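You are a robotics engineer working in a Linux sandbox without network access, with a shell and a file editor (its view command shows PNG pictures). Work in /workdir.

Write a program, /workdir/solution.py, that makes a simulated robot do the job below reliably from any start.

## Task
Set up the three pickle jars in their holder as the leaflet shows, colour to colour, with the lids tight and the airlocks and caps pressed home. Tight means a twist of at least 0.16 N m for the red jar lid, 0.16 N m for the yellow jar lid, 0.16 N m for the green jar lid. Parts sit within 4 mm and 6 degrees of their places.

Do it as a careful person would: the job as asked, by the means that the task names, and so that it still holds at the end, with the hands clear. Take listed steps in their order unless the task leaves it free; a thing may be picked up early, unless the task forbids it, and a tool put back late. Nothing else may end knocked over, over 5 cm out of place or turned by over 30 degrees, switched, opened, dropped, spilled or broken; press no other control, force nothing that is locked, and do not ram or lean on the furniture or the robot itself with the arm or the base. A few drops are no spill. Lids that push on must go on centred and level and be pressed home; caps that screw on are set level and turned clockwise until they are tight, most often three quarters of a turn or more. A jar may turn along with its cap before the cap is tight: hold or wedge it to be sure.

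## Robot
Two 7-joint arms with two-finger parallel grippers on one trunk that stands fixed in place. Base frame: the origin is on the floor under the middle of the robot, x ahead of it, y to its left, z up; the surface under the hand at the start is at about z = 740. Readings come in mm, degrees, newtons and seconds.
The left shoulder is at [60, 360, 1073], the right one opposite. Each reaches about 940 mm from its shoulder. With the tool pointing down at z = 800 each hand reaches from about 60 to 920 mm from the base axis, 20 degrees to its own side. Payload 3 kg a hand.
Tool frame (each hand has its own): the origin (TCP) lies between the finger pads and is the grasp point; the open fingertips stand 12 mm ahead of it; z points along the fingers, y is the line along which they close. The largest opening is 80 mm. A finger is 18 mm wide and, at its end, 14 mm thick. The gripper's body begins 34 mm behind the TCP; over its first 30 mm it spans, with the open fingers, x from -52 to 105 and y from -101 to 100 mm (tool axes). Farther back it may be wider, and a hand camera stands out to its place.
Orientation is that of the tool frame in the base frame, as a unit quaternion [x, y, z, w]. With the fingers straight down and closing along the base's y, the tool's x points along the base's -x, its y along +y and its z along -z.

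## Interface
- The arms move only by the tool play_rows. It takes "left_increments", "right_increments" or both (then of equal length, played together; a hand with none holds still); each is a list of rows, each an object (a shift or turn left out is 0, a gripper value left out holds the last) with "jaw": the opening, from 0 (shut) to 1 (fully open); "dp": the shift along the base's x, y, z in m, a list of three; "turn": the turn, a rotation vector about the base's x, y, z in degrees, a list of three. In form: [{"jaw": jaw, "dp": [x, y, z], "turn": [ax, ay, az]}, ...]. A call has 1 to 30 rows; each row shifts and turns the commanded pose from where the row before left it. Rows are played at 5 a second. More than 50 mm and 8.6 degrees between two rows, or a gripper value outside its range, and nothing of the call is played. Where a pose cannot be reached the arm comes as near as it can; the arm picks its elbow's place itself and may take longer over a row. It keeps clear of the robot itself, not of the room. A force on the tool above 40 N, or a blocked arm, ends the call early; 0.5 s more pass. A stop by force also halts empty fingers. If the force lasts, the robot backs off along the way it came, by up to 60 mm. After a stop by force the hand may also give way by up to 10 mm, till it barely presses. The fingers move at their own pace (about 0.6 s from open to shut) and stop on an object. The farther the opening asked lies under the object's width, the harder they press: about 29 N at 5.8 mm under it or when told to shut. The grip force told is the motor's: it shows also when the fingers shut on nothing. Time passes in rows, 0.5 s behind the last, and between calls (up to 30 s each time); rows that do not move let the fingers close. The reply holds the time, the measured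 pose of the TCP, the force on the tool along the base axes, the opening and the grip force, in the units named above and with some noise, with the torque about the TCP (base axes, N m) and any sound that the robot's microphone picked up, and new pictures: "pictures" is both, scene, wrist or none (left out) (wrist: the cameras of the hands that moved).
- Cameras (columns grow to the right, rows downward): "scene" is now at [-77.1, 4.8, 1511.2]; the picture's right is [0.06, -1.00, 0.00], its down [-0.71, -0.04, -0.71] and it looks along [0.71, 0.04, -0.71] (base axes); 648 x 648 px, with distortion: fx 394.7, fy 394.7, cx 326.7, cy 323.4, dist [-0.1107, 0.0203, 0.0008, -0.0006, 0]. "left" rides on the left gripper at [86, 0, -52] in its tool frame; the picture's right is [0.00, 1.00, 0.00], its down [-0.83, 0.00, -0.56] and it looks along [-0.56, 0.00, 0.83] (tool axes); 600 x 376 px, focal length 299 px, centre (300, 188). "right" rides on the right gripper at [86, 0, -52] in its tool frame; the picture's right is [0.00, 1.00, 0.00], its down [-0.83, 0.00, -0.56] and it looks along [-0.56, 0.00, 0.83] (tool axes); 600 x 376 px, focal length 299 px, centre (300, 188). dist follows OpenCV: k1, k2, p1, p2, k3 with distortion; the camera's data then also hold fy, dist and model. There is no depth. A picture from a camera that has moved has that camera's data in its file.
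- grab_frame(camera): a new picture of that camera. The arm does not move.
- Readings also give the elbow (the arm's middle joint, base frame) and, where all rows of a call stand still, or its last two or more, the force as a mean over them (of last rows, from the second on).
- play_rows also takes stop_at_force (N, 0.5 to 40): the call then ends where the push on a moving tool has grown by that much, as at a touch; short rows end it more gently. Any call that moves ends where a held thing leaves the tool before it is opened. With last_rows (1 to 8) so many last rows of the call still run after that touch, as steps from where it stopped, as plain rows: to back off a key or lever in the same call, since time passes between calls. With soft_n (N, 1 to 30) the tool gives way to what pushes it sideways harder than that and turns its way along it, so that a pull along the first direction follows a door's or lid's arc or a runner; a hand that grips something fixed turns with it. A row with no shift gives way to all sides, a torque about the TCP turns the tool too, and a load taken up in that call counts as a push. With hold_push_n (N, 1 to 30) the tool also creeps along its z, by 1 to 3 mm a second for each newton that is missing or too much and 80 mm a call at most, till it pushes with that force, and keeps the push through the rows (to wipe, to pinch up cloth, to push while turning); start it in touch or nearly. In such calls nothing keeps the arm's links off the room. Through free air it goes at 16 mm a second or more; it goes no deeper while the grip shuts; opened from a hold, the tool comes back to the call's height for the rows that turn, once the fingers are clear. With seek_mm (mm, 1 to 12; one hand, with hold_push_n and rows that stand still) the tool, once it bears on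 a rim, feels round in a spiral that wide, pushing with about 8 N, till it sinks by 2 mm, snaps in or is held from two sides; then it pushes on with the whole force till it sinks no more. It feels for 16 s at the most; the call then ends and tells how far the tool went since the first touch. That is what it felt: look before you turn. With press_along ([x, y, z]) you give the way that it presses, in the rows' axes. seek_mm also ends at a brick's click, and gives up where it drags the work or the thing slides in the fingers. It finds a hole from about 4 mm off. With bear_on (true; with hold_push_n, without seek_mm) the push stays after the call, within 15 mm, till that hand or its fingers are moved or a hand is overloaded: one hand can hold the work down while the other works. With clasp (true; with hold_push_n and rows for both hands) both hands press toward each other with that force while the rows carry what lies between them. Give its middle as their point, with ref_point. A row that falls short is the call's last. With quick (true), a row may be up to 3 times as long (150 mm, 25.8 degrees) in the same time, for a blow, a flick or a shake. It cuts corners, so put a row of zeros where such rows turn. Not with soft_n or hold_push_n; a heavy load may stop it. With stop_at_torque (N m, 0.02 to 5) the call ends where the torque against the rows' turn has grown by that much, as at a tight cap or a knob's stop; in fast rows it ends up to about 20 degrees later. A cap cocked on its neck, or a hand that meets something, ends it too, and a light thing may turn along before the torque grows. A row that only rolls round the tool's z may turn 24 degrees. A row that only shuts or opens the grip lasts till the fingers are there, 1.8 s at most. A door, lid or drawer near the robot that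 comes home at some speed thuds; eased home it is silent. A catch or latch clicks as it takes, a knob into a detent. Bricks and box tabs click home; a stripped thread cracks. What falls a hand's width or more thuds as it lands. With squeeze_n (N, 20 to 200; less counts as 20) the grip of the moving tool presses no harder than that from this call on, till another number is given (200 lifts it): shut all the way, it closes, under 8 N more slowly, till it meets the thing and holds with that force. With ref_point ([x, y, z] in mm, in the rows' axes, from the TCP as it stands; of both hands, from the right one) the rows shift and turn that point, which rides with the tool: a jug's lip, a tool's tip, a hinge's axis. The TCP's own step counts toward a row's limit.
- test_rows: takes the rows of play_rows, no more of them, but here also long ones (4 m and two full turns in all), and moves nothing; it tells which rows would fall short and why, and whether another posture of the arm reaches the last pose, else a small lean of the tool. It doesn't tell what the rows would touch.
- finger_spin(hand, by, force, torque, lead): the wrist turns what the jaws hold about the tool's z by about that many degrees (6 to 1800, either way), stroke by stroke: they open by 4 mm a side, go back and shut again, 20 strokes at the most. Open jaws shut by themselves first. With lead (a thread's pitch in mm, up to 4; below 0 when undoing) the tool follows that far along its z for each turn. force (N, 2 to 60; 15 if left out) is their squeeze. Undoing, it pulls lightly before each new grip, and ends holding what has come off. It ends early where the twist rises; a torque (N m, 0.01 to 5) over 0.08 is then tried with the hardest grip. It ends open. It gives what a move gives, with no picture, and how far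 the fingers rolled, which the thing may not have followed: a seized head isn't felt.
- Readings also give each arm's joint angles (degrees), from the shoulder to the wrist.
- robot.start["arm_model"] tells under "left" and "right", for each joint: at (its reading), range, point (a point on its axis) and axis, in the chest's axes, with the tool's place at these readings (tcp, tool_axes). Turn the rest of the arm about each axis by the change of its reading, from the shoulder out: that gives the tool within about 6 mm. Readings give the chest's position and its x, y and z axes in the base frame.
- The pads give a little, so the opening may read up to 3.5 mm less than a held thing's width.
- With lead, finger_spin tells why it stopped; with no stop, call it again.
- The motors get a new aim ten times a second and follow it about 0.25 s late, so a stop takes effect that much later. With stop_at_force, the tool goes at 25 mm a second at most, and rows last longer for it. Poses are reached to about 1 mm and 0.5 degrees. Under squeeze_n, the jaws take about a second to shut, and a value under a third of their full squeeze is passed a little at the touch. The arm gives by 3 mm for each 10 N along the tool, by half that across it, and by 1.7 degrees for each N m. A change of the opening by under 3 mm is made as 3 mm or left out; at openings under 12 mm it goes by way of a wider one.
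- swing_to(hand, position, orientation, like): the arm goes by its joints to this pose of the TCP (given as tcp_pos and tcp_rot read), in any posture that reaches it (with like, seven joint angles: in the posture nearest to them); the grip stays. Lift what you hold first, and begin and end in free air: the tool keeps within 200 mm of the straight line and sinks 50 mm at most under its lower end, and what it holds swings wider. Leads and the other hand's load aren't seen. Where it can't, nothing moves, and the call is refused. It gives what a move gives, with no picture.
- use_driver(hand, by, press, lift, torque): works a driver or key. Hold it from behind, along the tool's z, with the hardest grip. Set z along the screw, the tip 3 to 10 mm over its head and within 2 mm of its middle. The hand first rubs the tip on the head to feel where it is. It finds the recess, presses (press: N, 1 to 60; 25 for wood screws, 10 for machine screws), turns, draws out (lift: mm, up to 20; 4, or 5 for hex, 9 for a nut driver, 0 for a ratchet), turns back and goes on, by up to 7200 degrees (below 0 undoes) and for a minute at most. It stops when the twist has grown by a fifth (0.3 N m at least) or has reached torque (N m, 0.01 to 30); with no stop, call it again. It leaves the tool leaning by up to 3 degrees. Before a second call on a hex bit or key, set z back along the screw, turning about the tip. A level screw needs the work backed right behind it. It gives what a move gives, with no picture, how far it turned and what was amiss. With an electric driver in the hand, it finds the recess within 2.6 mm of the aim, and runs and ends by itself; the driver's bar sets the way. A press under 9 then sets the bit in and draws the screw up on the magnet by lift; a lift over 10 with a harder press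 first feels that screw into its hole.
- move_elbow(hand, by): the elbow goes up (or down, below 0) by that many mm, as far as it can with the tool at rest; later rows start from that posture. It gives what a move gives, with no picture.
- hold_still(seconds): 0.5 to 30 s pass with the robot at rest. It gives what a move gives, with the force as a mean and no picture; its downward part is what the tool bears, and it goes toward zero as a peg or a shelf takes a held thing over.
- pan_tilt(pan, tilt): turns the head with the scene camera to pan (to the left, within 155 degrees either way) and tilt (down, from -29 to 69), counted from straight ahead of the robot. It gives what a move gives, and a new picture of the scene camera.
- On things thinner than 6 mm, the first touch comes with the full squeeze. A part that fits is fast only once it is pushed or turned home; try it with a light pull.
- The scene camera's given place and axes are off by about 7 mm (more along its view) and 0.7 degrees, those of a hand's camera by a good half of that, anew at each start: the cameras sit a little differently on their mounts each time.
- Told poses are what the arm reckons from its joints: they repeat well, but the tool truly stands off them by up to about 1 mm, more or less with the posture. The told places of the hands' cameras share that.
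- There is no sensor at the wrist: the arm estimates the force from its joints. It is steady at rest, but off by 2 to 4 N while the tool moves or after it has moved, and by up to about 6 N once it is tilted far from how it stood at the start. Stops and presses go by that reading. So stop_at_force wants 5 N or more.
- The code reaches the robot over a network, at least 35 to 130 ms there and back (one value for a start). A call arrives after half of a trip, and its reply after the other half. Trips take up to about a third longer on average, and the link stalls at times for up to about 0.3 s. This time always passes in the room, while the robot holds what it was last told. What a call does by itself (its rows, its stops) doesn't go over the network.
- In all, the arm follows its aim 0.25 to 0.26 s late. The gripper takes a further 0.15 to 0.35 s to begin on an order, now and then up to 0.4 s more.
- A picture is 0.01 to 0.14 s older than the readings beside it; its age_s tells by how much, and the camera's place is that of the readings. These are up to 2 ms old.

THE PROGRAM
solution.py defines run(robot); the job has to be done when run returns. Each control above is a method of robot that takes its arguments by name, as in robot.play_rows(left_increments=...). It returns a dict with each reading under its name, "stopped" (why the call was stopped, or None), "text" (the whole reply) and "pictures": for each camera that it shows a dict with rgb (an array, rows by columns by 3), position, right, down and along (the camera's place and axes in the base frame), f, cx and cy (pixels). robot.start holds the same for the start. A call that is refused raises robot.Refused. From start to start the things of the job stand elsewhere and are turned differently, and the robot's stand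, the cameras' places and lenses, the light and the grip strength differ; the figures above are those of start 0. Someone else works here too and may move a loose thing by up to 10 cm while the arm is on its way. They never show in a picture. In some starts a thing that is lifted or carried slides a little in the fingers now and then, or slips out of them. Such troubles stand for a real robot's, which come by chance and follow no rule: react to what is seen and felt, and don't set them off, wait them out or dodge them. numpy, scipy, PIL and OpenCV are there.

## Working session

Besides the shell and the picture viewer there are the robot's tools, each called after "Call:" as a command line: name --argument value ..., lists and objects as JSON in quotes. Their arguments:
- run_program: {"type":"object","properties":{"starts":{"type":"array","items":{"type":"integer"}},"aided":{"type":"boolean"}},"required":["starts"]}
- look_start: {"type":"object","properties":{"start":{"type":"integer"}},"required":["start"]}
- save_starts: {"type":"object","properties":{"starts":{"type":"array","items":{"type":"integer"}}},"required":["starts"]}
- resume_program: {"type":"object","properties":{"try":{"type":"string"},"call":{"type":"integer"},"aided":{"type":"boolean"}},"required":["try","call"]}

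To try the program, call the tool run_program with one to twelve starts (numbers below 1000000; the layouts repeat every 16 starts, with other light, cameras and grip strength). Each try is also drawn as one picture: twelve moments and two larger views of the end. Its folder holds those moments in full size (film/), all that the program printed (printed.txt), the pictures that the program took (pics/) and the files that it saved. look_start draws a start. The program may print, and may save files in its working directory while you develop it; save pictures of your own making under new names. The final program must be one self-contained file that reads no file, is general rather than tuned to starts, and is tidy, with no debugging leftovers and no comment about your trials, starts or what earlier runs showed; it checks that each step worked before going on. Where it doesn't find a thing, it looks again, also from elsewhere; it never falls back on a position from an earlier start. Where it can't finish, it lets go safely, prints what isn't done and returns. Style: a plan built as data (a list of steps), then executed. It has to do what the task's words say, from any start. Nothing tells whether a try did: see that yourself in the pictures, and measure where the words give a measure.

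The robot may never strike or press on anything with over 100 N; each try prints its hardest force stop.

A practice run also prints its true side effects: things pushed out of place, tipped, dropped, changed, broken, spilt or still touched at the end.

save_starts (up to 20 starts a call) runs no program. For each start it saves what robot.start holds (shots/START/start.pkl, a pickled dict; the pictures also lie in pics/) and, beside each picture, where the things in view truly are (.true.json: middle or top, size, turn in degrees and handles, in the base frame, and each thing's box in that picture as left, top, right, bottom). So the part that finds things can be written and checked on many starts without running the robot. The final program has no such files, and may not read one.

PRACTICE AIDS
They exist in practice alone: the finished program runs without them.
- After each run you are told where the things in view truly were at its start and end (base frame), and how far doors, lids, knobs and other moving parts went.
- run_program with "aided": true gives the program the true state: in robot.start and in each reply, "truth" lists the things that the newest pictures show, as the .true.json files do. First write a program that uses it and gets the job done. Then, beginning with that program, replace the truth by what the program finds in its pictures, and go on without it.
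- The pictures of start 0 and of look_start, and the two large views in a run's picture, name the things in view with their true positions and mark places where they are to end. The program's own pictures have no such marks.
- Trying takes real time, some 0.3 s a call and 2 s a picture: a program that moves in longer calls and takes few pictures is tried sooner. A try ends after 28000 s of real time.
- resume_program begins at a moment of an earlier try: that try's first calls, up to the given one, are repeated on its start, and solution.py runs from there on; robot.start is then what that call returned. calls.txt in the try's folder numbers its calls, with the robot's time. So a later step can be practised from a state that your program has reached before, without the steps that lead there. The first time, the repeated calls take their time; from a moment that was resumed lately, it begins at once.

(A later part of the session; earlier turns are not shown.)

```bash
cd /workdir && cut -c1-190 runs/015_start0/printed.txt | head -190
```

```text
   0.0 #0 STEP find the things
 101.8 #97 STEP fetch forward what the jars would hem in
 101.8 #97   take yellow cap (804.2,-38.0,746.3) right slant 15 skew 0 cost 4.6 to (620.0,180.0,740.0)
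 143.7 #106    recheck True yellow cap ag 0.97/120 err (-1.5,-0.0,0.3) lean 0.0/0
 147.2 #108     feel 8.0 free (-0.1,0.0,0.5) F [1.2, -2.1, 0.2]
 147.2 #109    recheck True yellow cap ag 0.28/120 err (-1.2,0.3,0.3) lean 0.0/0
 149.2 #110     shut 37.1 28.9
 158.5 #115     feel 8.0 touch (0.1,-0.1,6.0) F [0.1, -4.0, 0.1]
 160.7 #118    recheck True yellow cap ag 1.00/120 err (-1.1,0.1,0.3) lean 0.0/0
 160.7 #118   take green cap (776.4,37.3,746.3) right slant 20 skew 0 cost 7.1 to (500.0,160.0,740.0)
 172.6 #124    recheck True green cap ag 0.23/120 err (-1.3,0.7,0.3) lean 0.0/0
 176.0 #126     feel 8.0 free (-0.1,-0.3,-0.7) F [0.9, -1.3, -1.4]
 176.0 #127    recheck False green cap ag 0.20/120 err (-1.3,0.7,0.3) lean 0.0/0
fetch forward what the jars would hem in: the green cap is not where it was
 177.1 #128    SEARCH green cap
 223.2 #156    found green cap (776.5,37.9,746.3) lean 0
 223.2 #156   take green cap (776.5,37.9,746.3) right slant 20 skew 0 cost 7.1 to (500.0,160.0,740.0)
 249.1 #164    recheck True green cap ag 0.26/120 err (-1.3,0.7,0.3) lean 0.0/0
 252.6 #166     feel 8.0 free (-1.0,0.1,-0.6) F [0.5, -1.0, 0.8]
 252.6 #167    recheck True green cap ag 0.07/120 err (-0.2,3.9,0.3) lean 0.0/0
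 253.4 #168     feel 8.0 free (-0.5,-0.3,-0.9) F [0.9, -2.1, -0.1]
 255.1 #169     shut 37.1 29.2
 264.8 #174     feel 8.0 touch (0.1,-0.2,5.7) F [0.8, -2.1, 0.5]
 267.1 #177    recheck True green cap ag 0.18/120 err (-0.5,-0.3,0.3) lean 0.0/0
 267.1 #177 STEP stand the yellow jar in its pocket
 267.1 #177   take yellow jar (741.5,120.5,799.0) left slant 10 skew 0 cost 0.4 
 281.9 #186    recheck True yellow jar ag 1.00/99 err (1.0,0.1,-0.0) lean 0.0/0
 285.2 #188     feel 8.0 free (-0.3,-0.7,0.1) F [0.1, -0.7, 2.7]
 285.2 #189    recheck True yellow jar ag 0.93/120 err (1.0,0.2,-0.0) lean 0.0/0
 287.2 #190     shut 51.9 29.1
 291.9 #195    grasp yellow jar ag 1.00/120 err (0.9,1.4,1.0) lean 0.2/0 change (0.1,0.4,-1.3) (-0.0,0.1,-0.1)
 291.9 #195    holder True holder ag 0.79/487 err (0.1,0.6,-0.0) lean 0.0/0
 291.9 #195    lined holder ag 0.79/487 err (0.1,0.6,-0.0) lean 0.0/0 off (1.0,0.3)
 295.8 #197     feel 8.0 touch (0.2,-0.6,4.0) F [-0.4, -1.6, -2.0]
 298.0 #200    verify yellow jar ag 0.67/99 err (1.1,0.6,-0.0) lean 0.0/0 -> yellow jar ag 0.77/99 err (0.6,0.8,0.6) lean 0.0/0 fast False
 298.0 #200 STEP stand the red jar in its pocket
 298.0 #200   take red jar (813.3,360.6,799.0) left slant 20 skew 0 cost 1.1 
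 302.4 #204    recheck True red jar ag 0.96/110 err (0.5,0.4,-0.0) lean 0.0/0
 305.9 #206     feel 8.0 free (-0.4,-0.3,-0.3) F [1.7, -3.1, 1.9]
 305.9 #207    recheck True red jar ag 0.84/240 err (0.7,0.7,-0.0) lean 0.0/0
 307.9 #208     shut 51.4 29.5
 314.1 #213    grasp red jar ag 0.89/240 err (0.8,0.8,0.4) lean 0.3/0 change (0.2,0.3,-0.4) (-0.0,-0.1,-0.1)
 314.1 #213    holder True holder ag 0.66/282 err (-0.1,0.6,-0.0) lean 0.0/0
 314.1 #213    lined holder ag 0.66/279 err (-0.1,0.7,-0.0) lean 0.0/0 off (-0.6,1.0)
 317.9 #215     feel 8.0 free (0.4,-0.4,3.6) F [1.6, 0.5, 4.0]
 320.8 #218    verify red jar ag 0.90/111 err (0.5,-0.1,-0.0) lean 0.0/0 -> red jar ag 0.89/111 err (0.5,0.1,0.3) lean 0.0/0 fast False
 320.8 #218 STEP stand the green jar in its pocket
 320.8 #218   take green jar (695.2,343.5,799.0) left slant 20 skew 0 cost 1.2 
 325.0 #222    recheck True green jar ag 0.94/112 err (0.2,0.9,-0.0) lean 0.0/0
 328.4 #224     feel 8.0 free (-0.1,0.8,0.0) F [0.5, -0.8, 1.9]
 328.4 #225    recheck True green jar ag 0.97/120 err (0.7,0.7,-0.0) lean 0.0/0
 330.2 #226     shut 51.6 29.0
 338.5 #231    grasp green jar ag 0.97/120 err (0.7,1.1,-0.6) lean 0.1/0 change (-0.1,0.5,0.3) (0.0,0.1,0.3)
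 338.5 #231    holder True holder ag 0.84/281 err (-0.0,1.1,-0.0) lean 0.0/0
 338.5 #231    lined holder ag 0.84/281 err (0.1,1.2,-0.0) lean 0.0/0 off (-1.2,0.8)
 342.7 #233     feel 8.0 touch (0.4,-0.3,2.8) F [2.1, -2.0, -1.3]
 344.9 #236    verify green jar ag 0.93/111 err (0.5,0.9,-0.0) lean 0.0/0 -> green jar ag 0.95/111 err (0.5,0.6,-0.2) lean 0.0/0 fast False
 344.9 #236 STEP put a weight into the yellow jar
 344.9 #236   take yellow weight (714.1,252.3,753.5) left slant 0 skew 0 cost 0.2 
 349.9 #241    recheck True yellow weight ag 0.69/117 err (1.4,-1.0,0.5) lean 0.0/0
 353.2 #243     feel 8.0 free (0.9,1.2,-0.0) F [0.4, -1.3, 1.1]
 353.2 #244    recheck True yellow weight ag 0.20/112 err (2.5,-2.4,0.5) lean 0.0/0
 354.5 #245     shut 12.9 29.1
 360.6 #250    grasp yellow weight ag 0.78/80 err (1.5,-3.7,-1.6) lean 0.1/0 change (-0.7,2.3,2.3) (-0.0,0.0,0.0)
 360.6 #250    holder True holder ag 0.81/375 err (0.3,0.8,-0.0) lean 0.0/0
 361.6 #252    grasp yellow weight ag 0.76/80 err (1.1,-3.0,-1.4) lean 0.1/0 change (0.8,-0.4,-0.4) (0.0,0.0,0.0)
 361.6 #252    holder True holder ag 0.79/372 err (-0.0,1.0,-0.0) lean 0.0/0
 361.6 #252    lined yellow jar ag 0.74/95 err (0.7,0.7,-0.0) lean 0.0/0 off (-0.4,-0.3)
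 364.5 #254     feel 8.0 free (0.1,-0.2,-0.3) F [-0.6, -1.6, 1.0]
 366.6 #257    verify yellow weight ag 0.17/115 err (1.7,0.7,0.5) lean 0.0/0 -> yellow weight ag 0.75/113 err (1.0,-1.7,-0.2) lean 0.0/0 fast False
 366.6 #257 STEP put a weight into the red jar
 366.6 #257   take red weight (548.9,225.2,753.5) left slant 0 skew 0 cost 0.1 
 370.1 #261    recheck True red weight ag 0.91/115 err (1.9,-1.2,0.5) lean 0.0/0
 373.6 #263     feel 8.0 free (0.3,-0.3,0.3) F [0.4, -1.3, 1.9]
 373.6 #264    recheck True red weight ag 0.09/111 err (2.7,-2.8,0.5) lean 0.0/0
 374.9 #265     shut 12.9 29.2
 380.4 #270    grasp red weight ag 0.60/81 err (0.9,-3.9,-2.2) lean 0.3/0 change (-0.3,1.2,1.8) (-0.0,0.0,0.0)
 380.4 #270    holder True holder ag 0.72/285 err (-0.2,1.1,-0.0) lean 0.0/0
 380.4 #270    lined red jar ag 0.93/95 err (0.5,0.4,-0.0) lean 0.0/0 off (-1.4,1.2)
 383.3 #272     feel 8.0 touch (0.2,-0.8,9.5) F [0.3, -2.2, 2.4]
 389.0 #273     play_rows ["left joints allow a turn about the tool's z of: [190.0, -140.0]", 'the left tool went since the first touch: [1.5, -1.8, -8.6]', 'stopped in row 2 (left hand): it
 390.9 #276    verify red weight ag 0.22/116 err (0.5,0.4,0.5) lean 0.0/0 -> red weight ag 0.72/114 err (0.4,-2.3,-0.8) lean 0.0/0 fast False
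 390.9 #276 STEP put a weight into the green jar
 390.9 #276   take green weight (557.0,517.7,753.5) left slant 0 skew 0 cost 0.0 
 396.4 #280    recheck True green weight ag 0.94/115 err (2.5,0.3,0.5) lean 0.0/0
 400.4 #282     feel 8.0 free (0.2,-0.0,0.3) F [-0.2, -0.3, 1.6]
 400.4 #283    recheck True green weight ag 0.12/112 err (3.6,0.2,0.5) lean 0.0/0
 401.7 #284     shut 13.0 29.3
 409.8 #289    grasp green weight ag 0.54/80 err (0.8,1.2,1.2) lean 15.0/0 change (3.8,1.3,-0.9) (0.0,-15.0,0.0)
 409.8 #289    holder True holder ag 0.81/283 err (0.1,1.3,-0.0) lean 0.0/0
 413.2 #294    grasp green weight ag 0.49/86 err (1.0,-0.0,-0.9) lean 14.9/15 change (-1.2,0.3,1.5) (-0.0,15.0,-0.0)
 413.2 #294    holder True holder ag 0.84/288 err (0.1,0.6,-0.0) lean 0.0/0
 417.1 #299    grasp green weight ag 0.56/77 err (0.9,0.7,1.4) lean 15.1/1 change (0.9,-0.4,-1.9) (0.0,-15.0,0.0)
 417.1 #299    holder True holder ag 0.79/284 err (0.0,0.7,-0.0) lean 0.0/0
 420.5 #304    grasp green weight ag 0.47/77 err (0.8,0.8,1.1) lean 0.3/15 change (0.6,-0.2,0.1) (0.0,0.0,0.0)
 420.5 #304    holder True holder ag 0.82/292 err (0.1,0.6,-0.0) lean 0.0/0
 420.5 #304    lined green jar ag 0.63/81 err (1.1,-0.1,-0.0) lean 0.0/0 off (0.3,0.1)
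 423.2 #306     feel 8.0 free (0.4,-0.3,0.2) F [0.9, -1.6, 1.1]
 425.3 #309    verify green weight ag 0.05/110 err (1.1,-0.1,0.5) lean 0.0/0 -> green weight ag 0.18/109 err (1.7,-1.4,0.5) lean 0.0/0 fast False
 425.3 #309 STEP screw the yellow lid on tight
 425.3 #309   take yellow lid (541.7,-144.7,749.4) right slant 0 skew 0 cost 1.1 
 436.8 #317    recheck True yellow lid ag 0.99/189 err (-1.1,0.1,-0.6) lean 0.0/0
 440.3 #319     feel 8.0 free (0.2,1.0,0.1) F [2.1, -1.3, 0.3]
 440.3 #320    recheck True yellow lid ag 0.41/198 err (-1.1,-0.4,-0.6) lean 0.0/0
 442.1 #321     shut 58.4 29.5
 446.8 #326    grasp yellow lid ag 0.95/166 err (-2.0,-0.5,0.5) lean 0.4/0 change (0.1,1.2,-0.6) (0.0,0.1,-0.0)
 446.8 #326    holder True holder ag 0.98/61 err (-2.1,-0.9,-0.0) lean 0.0/0
 446.8 #326    lined yellow jar ag 0.00/0 err (-1.4,-1.2,-0.0) lean 0.0/0 off (-0.4,-2.7)
 449.6 #328     feel 8.0 touch (-0.1,-0.3,8.3) F [1.2, -1.7, 0.3]
 451.8 #331    verify yellow lid ag 0.77/190 err (-1.4,-0.2,-0.7) lean 0.0/0 -> yellow lid ag 1.00/190 err (-0.9,-0.2,-0.3) lean 0.0/0 fast False
 456.2 #335    holder True holder ag 0.73/252 err (-1.0,-0.1,-0.0) lean 0.0/0
 458.2 #336     feel 8.0 free (-0.2,-0.2,0.5) F [0.3, -0.9, -0.1]
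 506.0 #337     finger_spin ['fingers rolled: 447.0', 'strokes: 5', 'stopped: the twist at the wrist rose to the torque asked for'] [563.3, -11.0, 870.3]
 508.2 #340    verify yellow lid ag 0.78/188 err (-1.3,0.6,-0.7) lean 0.0/0 -> yellow lid ag 1.00/188 err (-1.6,-0.4,-0.3) lean 0.0/0 fast True
 508.2 #340 STEP screw the red lid on tight
 508.2 #340   take red lid (693.7,-164.4,749.4) right slant 0 skew 0 cost 0.8 
 514.2 #344    recheck True red lid ag 0.90/189 err (-0.4,-0.4,-0.6) lean 0.0/0
 517.7 #346     feel 8.0 free (-0.3,-0.3,0.4) F [0.3, -2.3, -0.9]
 517.7 #347    recheck True red lid ag 0.36/195 err (-0.5,0.0,-0.6) lean 0.0/0
 519.7 #348     shut 57.7 28.9
 524.9 #353    grasp red lid ag 0.87/157 err (-1.1,0.2,0.2) lean 0.2/0 change (0.8,-0.3,-0.3) (-0.0,0.5,0.0)
 524.9 #353    holder True holder ag 0.78/166 err (-1.1,-0.7,-0.0) lean 0.0/0
 524.9 #353    lined red jar ag 0.81/99 err (-0.4,0.0,-0.0) lean 0.0/0 off (0.7,-0.1)
 527.7 #355     feel 8.0 touch (0.2,-0.1,8.3) F [2.0, -0.5, -1.1]
 529.9 #358    verify red lid ag 0.37/189 err (-1.4,0.0,-0.7) lean 0.0/0 -> red lid ag 0.95/189 err (-0.9,-0.5,-0.2) lean 0.0/0 fast False
 531.8 #362    holder True holder ag 0.74/156 err (-0.8,-1.0,0.0) lean 0.0/0
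 534.0 #363     feel 8.0 free (0.4,0.5,0.1) F [0.9, -2.5, 1.0]
 580.9 #364     finger_spin ['fingers rolled: 446.0', 'strokes: 5', 'stopped: the twist at the wrist rose to the torque asked for'] [657.5, 6.3, 868.3]
 583.1 #367    verify red lid ag 0.54/189 err (-1.1,-0.4,-0.6) lean 0.0/0 -> red lid ag 0.97/189 err (-1.7,0.1,-0.3) lean 0.0/0 fast True
 583.1 #367 STEP screw the green lid on tight
 583.1 #367   take green lid (600.3,-298.4,749.4) right slant 0 skew 0 cost 0.9 
 590.3 #371    recheck True green lid ag 0.84/189 err (-1.1,0.0,-0.6) lean 0.0/0
 593.9 #373     feel 8.0 free (0.0,0.6,-0.1) F [0.3, -0.8, 0.6]
 593.9 #374    recheck True green lid ag 0.30/191 err (-1.2,0.8,-0.6) lean 0.0/0
 595.7 #375     shut 57.9 29.3
 601.8 #380    grasp green lid ag 0.89/140 err (-1.2,1.0,0.6) lean 0.3/0 change (0.6,0.4,-0.7) (0.0,0.3,0.0)
 601.8 #380    holder True holder ag 0.93/293 err (-1.5,0.0,0.0) lean 0.0/0
 601.8 #380    lined green jar ag 0.00/0 err (-0.5,-0.8,-0.0) lean 0.0/0 off (-0.3,2.2)
 604.5 #382     feel 8.0 touch (-0.5,0.2,8.4) F [-0.8, -2.7, -1.0]
 606.9 #385    verify green lid ag 0.49/189 err (-0.5,0.1,-0.7) lean 0.0/0 -> green lid ag 0.91/189 err (-0.5,-0.5,-0.2) lean 0.0/0 fast False
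 608.8 #389    holder True holder ag 0.88/283 err (-1.5,-0.4,0.0) lean 0.0/0
 611.0 #390     feel 8.0 free (0.1,0.0,0.2) F [1.4, -1.7, -2.2]
 658.6 #391     finger_spin ['fingers rolled: 474.0', 'strokes: 5', 'stopped: the twist at the wrist rose to the torque asked for'] [469.9, -26.6, 867.8]
 660.8 #394    verify green lid ag 0.62/189 err (-0.4,-0.5,-0.6) lean 0.0/0 -> green lid ag 0.93/189 err (-1.2,-0.6,-0.3) lean 0.0/0 fast True
 660.8 #394 STEP press the yellow airlock into its lid
 660.8 #394   take yellow airlock (897.3,-360.5,756.0) right slant 110 skew -5 cost 12.9 to (495.0,260.0,756.0)
 680.5 #399    recheck True yellow airlock ag 0.57/234 err (-1.7,0.4,0.0) lean 90.0/90
 684.0 #401     feel 8.0 free (-0.5,-0.0,0.3) F [2.1, -1.1, 2.2]
 684.0 #402    recheck True yellow airlock ag 0.50/129 err (-1.1,0.1,0.0) lean 90.0/90
 685.8 #403     shut 30.9 29.2
 699.4 #408     feel 8.0 touch (0.6,0.9,5.9) F [0.3, -1.5, 1.2]
 701.7 #411    recheck True yellow airlock ag 0.52/235 err (-2.4,-1.4,0.0) lean 90.0/90
 701.7 #411   take yellow airlock (538.6,258.6,756.0) left slant 60 skew 0 cost 5.9 
 718.9 #420    recheck True yellow airlock ag 0.75/272 err (-0.9,0.8,0.0) lean 90.0/90
 723.1 #422     feel 8.0 free (0.5,-1.2,-0.7) F [0.7, -1.0, 1.7]
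 723.1 #423    recheck True yellow airlock ag 0.60/270 err (-0.9,0.4,0.0) lean 90.0/90
 725.0 #424     shut 31.9 28.9
 734.2 #429    grasp yellow airlock ag 0.53/224 err (1.0,-2.8,1.6) lean 6.0/1 change (-3.6,0.1,2.2) (0.6,-5.9,-1.2)
 734.2 #429    holder True holder ag 0.00/0 err (1.1,-2.9,0.0) lean 0.0/0
 737.8 #434    grasp yellow airlock ag 0.61/229 err (1.0,-0.2,0.3) lean 5.3/6 change (2.8,0.1,-1.4) (-0.2,4.9,0.3)
 737.8 #434    holder True holder ag 0.00/0 err (0.7,-2.8,0.0) lean 0.0/0
 738.7 #436    grasp yellow airlock ag 0.53/229 err (0.7,-0.6,-0.5) lean 0.7/1 change (-0.1,0.3,0.2) (-0.1,-0.5,0.2)
 738.7 #436    holder True holder ag 0.00/0 err (1.2,-2.4,0.0) lean 0.0/0
 738.7 #436    lined yellow lid ag 0.61/155 err (1.1,-1.9,-0.6) lean 0.0/0 off (1.5,0.5)
 742.5 #438     feel 8.0 touch (0.1,0.2,4.0) F [0.6, -0.5, 1.5]
 746.1 #439     ['heard: snap']
 746.1 #439     feel 28.0 touch (0.6,1.2,27.8) F [-0.9, 1.3, 5.0]
 748.7 #442    verify yellow airlock ag 0.11/137 err (1.1,-2.9,0.0) lean 0.0/0 -> yellow airlock ag 0.44/136 err (1.1,-0.9,-1.8) lean 0.0/0 fast True
 748.7 #442 STEP press the red airlock into its lid
 748.7 #442   take red airlock (561.0,-367.9,756.0) right slant 65 skew 0 cost 8.6 
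 769.7 #451    recheck True red airlock ag 0.65/275 err (-0.5,0.5,0.0) lean 90.0/90
 773.2 #453     feel 8.0 free (0.0,-0.4,-0.0) F [-0.1, -0.8, 0.5]
 773.2 #454    recheck True red airlock ag 0.47/273 err (-0.9,0.1,0.0) lean 90.0/90
 775.0 #455     shut 30.9 28.4
 784.8 #460    grasp red airlock ag 0.51/237 err (-0.6,0.9,-0.5) lean 1.5/0 change (-0.7,1.3,2.7) (-0.2,-1.4,0.3)
 784.8 #460    holder True holder ag 0.00/0 err (-1.2,-0.7,0.0) lean 0.0/0
 786.8 #462    grasp red airlock ag 0.52/237 err (-1.4,0.3,-0.3) lean 0.6/2 change (-0.1,0.1,0.2) (0.1,-0.2,-0.3)
 786.8 #462    holder True holder ag 0.00/0 err (-1.5,0.3,0.0) lean 0.0/0
 786.8 #462    lined red lid ag 0.94/156 err (-1.5,-0.6,-0.7) lean 0.0/0 off (1.0,-0.8)
 790.3 #464     feel 8.0 free (0.1,1.0,2.8) F [-0.2, 0.3, 1.3]
 794.1 #465     ['heard: snap']
 794.1 #465     feel 28.0 touch (0.3,0.1,28.0) F [0.2, -2.0, -2.2]
 796.7 #468    verify red airlock ag 0.09/139 err (-1.5,-0.6,-0.0) lean 0.0/0 -> red airlock ag 0.11/139 err (-1.5,0.8,-0.0) lean 0.0/0 fast True
press the red airlock into its lid: the red airlock does not show in its seat
 796.7 #468    SEARCH red airlock
press the red airlock into its lid: the red airlock is nowhere to be seen
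 929.6 #596    SEARCH red airlock
1020.0 #680    VAULT right
press the red airlock into its lid: the red airlock is nowhere to be seen
1067.2 #725    SEARCH red airlock
```

```bash
cd /workdir && cut -c1-170 runs/015_start7/printed.txt | head -50; echo ------; cut -c1-170 runs/015_start9/printed.txt | head -60
```

```text
   0.0 #0 STEP find the things
 100.8 #100 STEP fetch forward what the jars would hem in
 100.8 #100   take green airlock (753.0,55.2,756.0) left slant 90 skew 65 cost 12.4 to (425.0,-140.0,756.0)
 134.2 #104    recheck False green airlock ag 0.00/246 err (28.0,48.2,0.0) lean 90.0/90
fetch forward what the jars would hem in: the green airlock is not where it was
 135.2 #105    SEARCH green airlock
 171.6 #130    found green airlock (725.2,8.1,756.0) lean 90
 171.6 #130   take green airlock (725.2,8.1,756.0) left slant 94 skew -65 cost 15.1 to (471.8,431.8,756.0)
 198.6 #134    recheck True green airlock ag 0.58/280 err (0.9,0.6,0.0) lean 90.0/90
 202.2 #136     feel 8.0 free (-0.1,0.6,-0.0) F [0.9, 0.7, 2.5]
 202.2 #137    recheck True green airlock ag 0.30/264 err (1.8,0.3,0.0) lean 90.0/90
 204.0 #138     shut 35.2 29.2
 204.0 #138    VAULT left
 216.6 #142     feel 8.0 touch (1.1,-0.5,5.5) F [0.2, 0.4, 2.1]
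 218.9 #145    recheck False green airlock ag 0.03/280 err (10.0,-30.0,0.0) lean 90.0/90
fetch forward what the jars would hem in: the green airlock did not stay as it was put down
 218.9 #145    SEARCH green airlock
 257.3 #169    found green airlock (429.9,430.7,756.0) lean 90
 257.3 #169 STEP stand the yellow jar in its pocket
 257.3 #169   take yellow jar (512.0,232.4,799.0) right slant 5 skew 0 cost 0.3 
 278.2 #178    recheck True yellow jar ag 1.00/88 err (-0.1,0.8,-0.0) lean 0.0/0
 281.4 #180     feel 8.0 free (0.6,-0.6,-0.8) F [0.8, -1.7, 0.6]
 281.4 #181    recheck True yellow jar ag 0.99/120 err (-0.2,1.0,-0.0) lean 0.0/0
 283.1 #182     shut 52.0 29.6
 287.7 #187    grasp yellow jar ag 0.99/120 err (0.0,1.0,0.6) lean 0.4/0 change (0.3,-0.7,-0.9) (0.0,-0.3,-0.0)
 287.7 #187    holder False holder ag 0.02/439 err (25.4,-1.0,-0.0) lean 0.0/0
 287.7 #187    SEARCH holder
stand the yellow jar in its pocket: the holder is nowhere to be seen
 559.3 #385     feel 8.0 touch (0.4,0.4,9.9) F [-0.4, 0.7, -1.9]
 561.4 #388    recheck True yellow jar ag 0.99/87 err (-0.0,0.8,-0.0) lean 0.0/0
 561.4 #388   take yellow jar (515.0,219.8,799.0) left slant 10 skew 0 cost 0.2 
 573.6 #397    recheck True yellow jar ag 1.00/95 err (0.5,0.2,-0.0) lean 0.0/0
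 577.0 #399     feel 8.0 free (0.1,-0.2,0.6) F [-0.6, -1.0, 2.8]
 577.0 #400    recheck True yellow jar ag 0.98/120 err (0.3,-0.1,-0.0) lean 0.0/0
 578.8 #401     shut 52.0 29.8
 583.3 #406    grasp yellow jar ag 1.00/120 err (-0.1,-0.5,0.6) lean 0.2/0 change (0.0,0.3,-0.6) (-0.0,0.2,-0.0)
 583.3 #406    holder False holder ag 0.03/474 err (25.4,-1.0,-0.0) lean 0.0/0
 583.3 #406    SEARCH holder
stand the yellow jar in its pocket: the holder is nowhere to be seen
 856.0 #608     feel 8.0 touch (-0.2,-0.4,6.6) F [-0.4, 0.0, -3.5]
 858.3 #611    recheck True yellow jar ag 0.96/95 err (0.1,-0.7,-0.0) lean 0.0/0
 858.3 #611   take yellow jar (460.1,139.3,799.0) right slant 5 skew 0 cost 0.3 
 869.0 #618    recheck True yellow jar ag 1.00/88 err (0.3,0.5,-0.0) lean 0.0/0
 872.4 #620     feel 8.0 free (0.5,-0.7,-0.9) F [2.1, -0.5, 1.8]
 872.4 #621    recheck True yellow jar ag 0.98/120 err (-0.3,0.5,-0.0) lean 0.0/0
 874.2 #622     shut 52.2 29.8
 878.6 #627    grasp yellow jar ag 0.99/120 err (0.2,0.7,0.6) lean 0.2/0 change (0.2,0.4,-0.6) (-0.0,-0.4,0.1)
 878.6 #627    holder False holder ag 0.02/442 err (25.4,-1.0,-0.0) lean 0.0/0
 878.6 #627    SEARCH holder
stand the yellow jar in its pocket: the holder is nowhere to be seen
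------
   0.0 #0 STEP find the things
 105.2 #100 STEP fetch forward what the jars would hem in
 105.2 #100   take red airlock (824.0,79.7,756.0) left slant 82 skew -35 cost 12.1 to (625.0,40.0,756.0)
 139.2 #105    recheck False red airlock ag 0.00/195 err (14.0,-70.3,-0.0) lean 90.0/90
fetch forward what the jars would hem in: the red airlock is not where it was
 140.3 #106    SEARCH red airlock
 179.2 #132    found red airlock (809.9,160.4,756.0) lean 90
 179.2 #132   take red airlock (809.9,160.4,756.0) left slant 90 skew -45 cost 11.7 to (625.0,40.0,756.0)
 207.5 #137    recheck True red airlock ag 0.41/220 err (-0.5,1.0,0.0) lean 90.0/90
 210.9 #139     feel 8.0 free (-0.9,-0.2,-0.4) F [-0.9, -1.2, 0.2]
 210.9 #140    recheck True red airlock ag 0.07/101 err (-0.9,0.7,0.0) lean 90.0/90
 212.6 #141     shut 30.9 40.3
 220.1 #146     feel 8.0 touch (0.4,0.2,5.9) F [-1.0, -3.4, 1.9]
 222.8 #149    recheck False red airlock ag 0.01/223 err (5.0,-6.0,0.0) lean 90.0/90
fetch forward what the jars would hem in: the red airlock did not stay as it was put down
 222.8 #149    SEARCH red airlock
 345.8 #244    found red airlock (574.9,47.6,756.0) lean 90
 345.8 #244 STEP stand the yellow jar in its pocket
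 345.8 #244   take yellow jar (961.4,382.0,799.0) left slant 65 skew 0 cost 16.7 to (460.0,-40.0,740.0)
 363.3 #250    recheck False yellow jar ag 0.00/0 err (-0.6,0.0,0.0) lean 0.0/0
stand the yellow jar in its pocket: the yellow jar is not where it was
 364.3 #251    SEARCH yellow jar
 401.2 #276    found yellow jar (961.5,383.0,799.0) lean 0
 401.2 #276   take yellow jar (961.5,383.0,799.0) left slant 45 skew 0 cost 14.1 
 410.4 #281    recheck False yellow jar ag 0.00/0 err (-0.5,1.0,0.0) lean 0.0/0
stand the yellow jar in its pocket: the yellow jar is not where it was
 411.4 #282    SEARCH yellow jar
 447.6 #307    found yellow jar (961.7,382.7,799.0) lean 0
 447.6 #307   take yellow jar (961.7,382.7,799.0) left slant 45 skew 0 cost 14.1 
 456.5 #312    recheck False yellow jar ag 0.00/0 err (-0.3,0.7,0.0) lean 0.0/0
stand the yellow jar in its pocket: the yellow jar is not where it was
 457.5 #313    SEARCH yellow jar
 493.6 #338    found yellow jar (961.7,383.1,799.0) lean 0
 493.6 #338   take yellow jar (961.7,383.1,799.0) left slant 45 skew 0 cost 14.1 
 502.7 #343    recheck False yellow jar ag 0.00/0 err (-0.3,1.1,0.0) lean 0.0/0
stand the yellow jar in its pocket: the yellow jar is not where it was
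 503.7 #344    SEARCH yellow jar
 539.5 #369    found yellow jar (961.6,383.0,799.0) lean 0
 539.5 #369   take yellow jar (961.6,383.0,799.0) left slant 45 skew 0 cost 14.1 
 548.4 #374    recheck False yellow jar ag 0.00/0 err (-0.4,1.0,0.0) lean 0.0/0
stand the yellow jar in its pocket: the yellow jar is not where it was
 549.5 #375    SEARCH yellow jar
 586.9 #399    found yellow jar (961.5,382.9,799.0) lean 0
 586.9 #399   take yellow jar (961.5,382.9,799.0) left slant 45 skew 0 cost 14.1 
 596.2 #404    recheck False yellow jar ag 0.00/0 err (-0.5,0.9,0.0) lean 0.0/0
stand the yellow jar in its pocket: the yellow jar is not where it was
Not done: stand the yellow jar in its pocket; stand the red jar in its pocket; stand the green jar in its pocket; put a weight into the yellow jar; put a weight into the 
cpu 99 views 79 calls 409 t 602.9
```

```bash
cd /workdir && cut -c1-160 runs/015_start12/printed.txt | head -130
```

```text
   0.0 #0 STEP find the things
 100.5 #99 STEP fetch forward what the jars would hem in
 100.5 #99   take red cap (761.0,132.0,746.4) left slant 5 skew 0 cost 3.2 to (680.0,280.0,740.0)
 134.9 #104    recheck True red cap ag 0.94/120 err (-0.1,0.9,0.4) lean 0.0/0
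 138.3 #106     feel 8.0 free (0.5,0.7,0.6) F [1.3, -1.8, -1.6]
 138.3 #107    recheck True red cap ag 0.53/120 err (1.6,1.1,0.4) lean 0.0/0
 140.0 #108     shut 37.2 24.5
 147.4 #113     feel 8.0 touch (0.7,-0.4,5.9) F [0.1, -0.9, 0.2]
 149.7 #116    recheck True red cap ag 0.94/120 err (0.6,0.8,0.3) lean 0.0/0
 149.7 #116   take green airlock (764.0,-95.9,756.0) right slant 90 skew -65 cost 13.2 to (431.8,188.2,756.0)
 175.4 #124    recheck True green airlock ag 0.58/242 err (0.0,-0.9,0.0) lean 90.0/90
 178.6 #126     feel 8.0 free (0.2,1.1,-0.0) F [-0.7, 1.3, -0.9]
 178.6 #127    recheck True green airlock ag 0.47/89 err (0.6,-3.7,0.0) lean 90.0/90
 180.1 #128     shut 35.7 24.5
 191.2 #133     feel 8.0 touch (0.3,0.2,5.8) F [0.2, 0.4, -0.8]
 193.7 #136    recheck False green airlock ag 0.03/242 err (-25.0,-14.0,0.0) lean 90.0/90
fetch forward what the jars would hem in: the green airlock did not stay as it was put down
 193.7 #136    SEARCH green airlock
 237.2 #164    found green airlock (425.8,234.8,756.0) lean 90
 237.2 #164 STEP stand the yellow jar in its pocket
 237.2 #164   take yellow jar (535.7,397.0,799.0) left slant 5 skew 0 cost 0.2 
 251.9 #170    recheck True yellow jar ag 1.00/95 err (-0.4,0.9,0.0) lean 0.0/0
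 255.1 #172     feel 8.0 free (-0.9,0.8,0.2) F [-0.1, -1.0, -0.7]
 255.1 #173    recheck True yellow jar ag 0.28/120 err (-0.8,0.7,0.0) lean 0.0/0
 256.9 #174     shut 51.9 25.4
 264.2 #179    grasp yellow jar ag 1.00/120 err (-0.5,0.4,2.2) lean 0.4/0 change (0.4,0.8,-1.3) (-0.0,0.3,-0.3)
 264.2 #179    holder True holder ag 0.82/465 err (-0.5,0.6,0.0) lean 0.0/0
 264.2 #179    lined holder ag 0.82/465 err (-0.5,0.6,0.0) lean 0.0/0 off (0.7,-0.5)
 268.2 #181     feel 8.0 touch (-0.4,-1.0,4.5) F [0.7, 0.5, -3.4]
 270.3 #184    verify yellow jar ag 0.88/94 err (-0.5,1.6,0.0) lean 0.0/0 -> yellow jar ag 1.00/95 err (-0.7,0.8,0.7) lean 0.0/0 fast False
 270.3 #184 STEP stand the red jar in its pocket
 270.3 #184   take red jar (477.6,106.3,799.0) right slant 20 skew 0 cost 1.2 
 282.8 #193    recheck True red jar ag 0.96/114 err (-0.5,-0.3,-0.0) lean 0.0/0
 286.0 #195     feel 8.0 free (-0.2,0.9,-0.1) F [1.6, 0.6, 1.0]
 286.0 #196    recheck True red jar ag 0.90/240 err (-0.9,0.1,-0.0) lean 0.0/0
 287.9 #197     shut 51.6 25.2
 292.4 #202    grasp red jar ag 0.90/240 err (-0.8,-0.2,-0.1) lean 0.5/0 change (-0.3,-0.7,-0.4) (0.2,0.1,-0.2)
 292.4 #202    holder True holder ag 0.86/299 err (-1.1,-0.5,0.0) lean 0.0/0
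 292.4 #202    lined holder ag 0.87/298 err (-1.0,-0.3,0.0) lean 0.0/0 off (-0.6,0.4)
 296.5 #204     feel 8.0 touch (-0.2,0.0,3.6) F [1.7, -0.5, -2.9]
 298.6 #207    verify red jar ag 0.94/113 err (-0.4,-0.3,0.0) lean 0.0/0 -> red jar ag 0.99/113 err (-0.5,0.1,0.8) lean 0.0/0 fast False
 298.6 #207 STEP stand the green jar in its pocket
 298.6 #207   take green jar (773.7,310.8,799.0) left slant 20 skew 0 cost 1.1 
 309.4 #215    recheck True green jar ag 0.96/112 err (-0.9,0.8,0.0) lean 0.0/0
 312.8 #217     feel 8.0 free (0.0,-0.6,0.0) F [-0.1, -0.3, -2.4]
 312.8 #218    recheck True green jar ag 0.81/120 err (-1.1,0.7,0.0) lean 0.0/0
 314.8 #219     shut 51.6 25.0
 322.9 #224    grasp green jar ag 0.98/120 err (-0.3,0.8,0.3) lean 0.1/0 change (-0.0,1.0,-0.3) (-0.0,-0.0,0.2)
 322.9 #224    holder True holder ag 0.83/281 err (-0.8,0.5,0.0) lean 0.0/0
 322.9 #224    lined holder ag 0.83/281 err (-0.9,0.5,0.0) lean 0.0/0 off (0.1,-0.3)
 327.0 #226     feel 8.0 touch (-0.3,0.2,3.5) F [0.0, -0.7, -4.5]
 329.1 #229    verify green jar ag 0.97/113 err (-0.3,0.6,0.0) lean 0.0/0 -> green jar ag 0.97/113 err (-0.4,0.6,0.1) lean 0.0/0 fast False
 329.1 #229 STEP put a weight into the yellow jar
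 329.1 #229   take yellow weight (597.1,283.8,753.5) left slant 0 skew 0 cost 0.1 
 334.6 #234    recheck True yellow weight ag 0.94/114 err (1.2,1.2,0.5) lean 0.0/0
 337.9 #236     feel 8.0 free (0.1,0.5,0.2) F [-0.1, -0.3, -0.2]
 337.9 #237    recheck True yellow weight ag 0.34/115 err (2.5,2.0,0.5) lean 0.0/0
 339.1 #238     shut 13.2 24.7
 345.2 #243    grasp yellow weight ag 0.66/82 err (3.4,0.7,-0.7) lean 0.2/0 change (0.1,0.7,0.6) (0.0,0.0,-0.0)
 345.2 #243    holder True holder ag 0.83/378 err (-0.5,0.5,0.0) lean 0.0/0
 345.2 #243    lined yellow jar ag 0.98/97 err (-0.5,1.1,0.0) lean 0.0/0 off (1.1,-0.7)
 347.9 #245     feel 8.0 free (0.6,-0.2,-0.3) F [1.2, -0.9, -0.1]
 350.0 #248    verify yellow weight ag 0.21/117 err (-0.5,1.1,0.5) lean 0.0/0 -> yellow weight ag 0.72/116 err (1.8,1.2,-0.1) lean 0.0/0 fast False
 350.0 #248 STEP put a weight into the red jar
 350.0 #248   take red weight (746.5,446.9,753.5) left slant 0 skew 0 cost 0.0 
 354.6 #252    recheck True red weight ag 0.96/116 err (1.7,1.7,0.5) lean 0.0/0
 358.0 #254     feel 8.0 free (0.4,0.2,0.1) F [-1.2, -0.2, -0.6]
 358.0 #255    recheck True red weight ag 0.45/115 err (3.1,2.6,0.5) lean 0.0/0
 359.3 #256     shut 13.2 24.7
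 361.0 #258     STOP play_rows stopped in row 5 (left hand): the held thing left the tool; the commanded pose is now the measured one
put a weight into the red jar: the red weight slipped out of the fingers
 361.0 #258    SEARCH red weight
 400.1 #284    found red weight (755.9,438.0,753.5) lean 0
 400.1 #284   take red weight (755.9,438.0,753.5) left slant 0 skew 0 cost 0.1 
 405.5 #289    recheck True red weight ag 1.00/113 err (1.6,1.9,0.5) lean 0.0/0
 408.7 #291     feel 8.0 free (0.2,-0.5,0.3) F [0.5, -0.3, 0.2]
 408.7 #292    recheck True red weight ag 0.52/116 err (3.0,2.3,0.5) lean 0.0/0
 410.0 #293     shut 13.2 24.8
 416.6 #298    grasp red weight ag 0.77/83 err (4.2,0.3,-1.5) lean 0.1/0 change (-0.5,0.2,1.6) (-0.0,0.0,-0.0)
 416.6 #298    holder True holder ag 0.75/285 err (-0.7,0.5,0.0) lean 0.0/0
 416.6 #298    lined red jar ag 1.00/96 err (-0.0,0.3,0.0) lean 0.0/0 off (-0.3,-1.0)
 419.4 #300     feel 8.0 free (0.7,-0.3,0.1) F [1.8, -0.2, -0.3]
 421.5 #303    verify red weight ag 0.18/116 err (-1.0,-0.7,0.5) lean 0.0/0 -> red weight ag 0.71/115 err (1.5,0.3,-0.4) lean 0.0/0 fast False
 421.5 #303 STEP put a weight into the green jar
 421.5 #303   take green weight (359.9,110.2,753.5) right slant 0 skew 0 cost 0.1 
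 434.2 #312    recheck True green weight ag 0.85/110 err (0.2,1.3,0.5) lean 0.0/0
 438.3 #314     feel 8.0 free (-0.1,0.4,0.2) F [-0.9, -0.2, 0.2]
 438.3 #315    recheck True green weight ag 0.13/117 err (1.6,2.3,0.5) lean 0.0/0
 439.5 #316     shut 13.2 24.6
 446.3 #321    grasp green weight ag 0.54/85 err (2.6,0.6,-0.5) lean 14.7/0 change (0.7,0.6,1.3) (-0.0,15.0,0.0)
 446.3 #321    holder True holder ag 0.83/292 err (-0.9,0.5,0.0) lean 0.0/0
 449.6 #326    grasp green weight ag 0.43/84 err (2.9,0.5,1.0) lean 0.1/15 change (0.0,-0.1,-0.8) (-0.0,0.0,0.0)
 449.6 #326    holder True holder ag 0.81/304 err (-0.9,0.6,0.0) lean 0.0/0
 449.6 #326    lined green jar ag 1.00/120 err (-0.3,0.1,0.0) lean 0.0/0 off (0.8,0.6)
 452.3 #328     feel 8.0 free (-0.2,-0.4,-0.0) F [2.4, 0.7, -0.3]
 454.4 #331    verify green weight ag 0.02/118 err (-1.3,1.1,0.5) lean 0.0/0 -> green weight ag 0.15/118 err (0.2,0.0,0.9) lean 0.0/0 fast False
 454.4 #331 STEP screw the yellow lid on tight
 454.4 #331   take yellow lid (493.1,-308.1,749.3) right slant 0 skew 0 cost 0.7 
 460.7 #336    recheck True yellow lid ag 0.98/186 err (0.4,-0.7,-0.7) lean 0.0/0
 463.9 #338     feel 8.0 free (0.1,0.7,0.4) F [-1.8, -1.6, 0.0]
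 463.9 #339    recheck True yellow lid ag 0.46/136 err (0.0,-0.7,-0.7) lean 0.0/0
 465.7 #340     shut 57.9 24.4
 472.3 #345    grasp yellow lid ag 0.95/98 err (-0.8,-0.1,2.0) lean 2.1/0 change (1.5,0.6,-2.6) (-0.0,-2.1,-0.0)
 472.3 #345    holder True holder ag 0.89/247 err (-0.8,0.4,0.0) lean 0.0/0
 473.4 #347    grasp yellow lid ag 0.94/98 err (-0.2,0.1,1.3) lean 0.5/2 change (-0.4,-0.2,0.1) (-0.0,-0.3,-0.0)
 473.4 #347    holder True holder ag 0.93/254 err (-0.5,0.2,0.0) lean 0.0/0
 473.4 #347    lined yellow jar ag 0.88/196 err (-0.6,-0.2,0.0) lean 0.0/0 off (-0.4,0.7)
 476.1 #349     feel 8.0 touch (-0.4,-0.2,10.5) F [-0.8, -0.8, -1.2]
 478.4 #352    verify yellow lid ag 0.32/187 err (0.4,0.8,-0.6) lean 0.0/0 -> yellow lid ag 0.98/187 err (0.2,-0.0,0.2) lean 0.0/0 fast False
 480.6 #356    holder True holder ag 0.90/291 err (-0.7,-0.7,0.0) lean 0.0/0
 482.8 #357     feel 8.0 free (0.9,-0.4,0.4) F [0.4, -1.1, 0.3]
 528.6 #358     finger_spin ['fingers rolled: 453.0', 'strokes: 5', 'stopped: the twist at the wrist rose to the torque asked for'] [649.1, -8.4, 868.6]
 531.0 #361    verify yellow lid ag 0.22/186 err (-0.8,-1.0,-0.6) lean 0.0/0 -> yellow lid ag 0.99/186 err (-0.9,0.3,-0.1) lean 0.0/0 fast True
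 531.0 #361 STEP screw the red lid on tight
 531.0 #361   take red lid (577.8,-426.7,749.4) right slant 0 skew 0 cost 0.7 
 536.5 #365    recheck True red lid ag 0.94/186 err (0.2,-0.2,-0.6) lean 0.0/0
 539.8 #367     feel 8.0 free (-0.5,-0.3,0.4) F [-1.0, -0.2, -0.1]
 539.8 #368    recheck True red lid ag 0.33/135 err (-0.2,-0.4,-0.6) lean 0.0/0
 541.6 #369     shut 58.5 25.2
 549.5 #374    grasp red lid ag 0.91/99 err (-1.5,-0.2,2.6) lean 3.4/0 change (1.0,0.7,-2.2) (0.1,-3.3,0.0)
 549.5 #374    holder True holder ag 0.72/184 err (-0.5,0.5,0.0) lean 0.0/0
 550.4 #376    grasp red lid ag 0.94/98 err (-1.3,-0.0,2.2) lean 0.3/3 change (-0.4,-0.2,-0.2) (0.1,-0.1,0.0)
 550.4 #376    holder True holder ag 0.75/200 err (-0.3,0.4,0.0) lean 0.0/0
 550.4 #376    lined red jar ag 0.84/193 err (-0.7,0.5,0.0) lean 0.0/0 off (0.6,0.5)
 553.0 #378     feel 8.0 touch (0.1,-0.2,10.5) F [0.5, -0.3, -1.1]
 555.1 #381    verify red lid ag 0.83/186 err (-0.7,0.5,-0.6) lean 0.0/0 -> red lid ag 0.95/186 err (-0.4,0.9,-0.3) lean 0.0/0 fast False
 557.5 #385    holder True holder ag 0.72/207 err (-0.4,0.4,0.0) lean 0.0/0
 559.7 #386     feel 8.0 free (0.3,0.0,-0.6) F [0.7, -1.1, 0.0]
 597.2 #387     finger_spin ['fingers rolled: 418.0', 'strokes: 5', 'stopped: the twist at the wrist rose to the torque asked for'] [644.7, 86.9, 868.8]
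 599.5 #390    verify red lid ag 0.22/186 err (-1.6,0.5,-0.6) lean 0.0/0 -> red lid ag 0.98/186 err (-0.3,-0.3,0.0) lean 0.0/0 fast True
```

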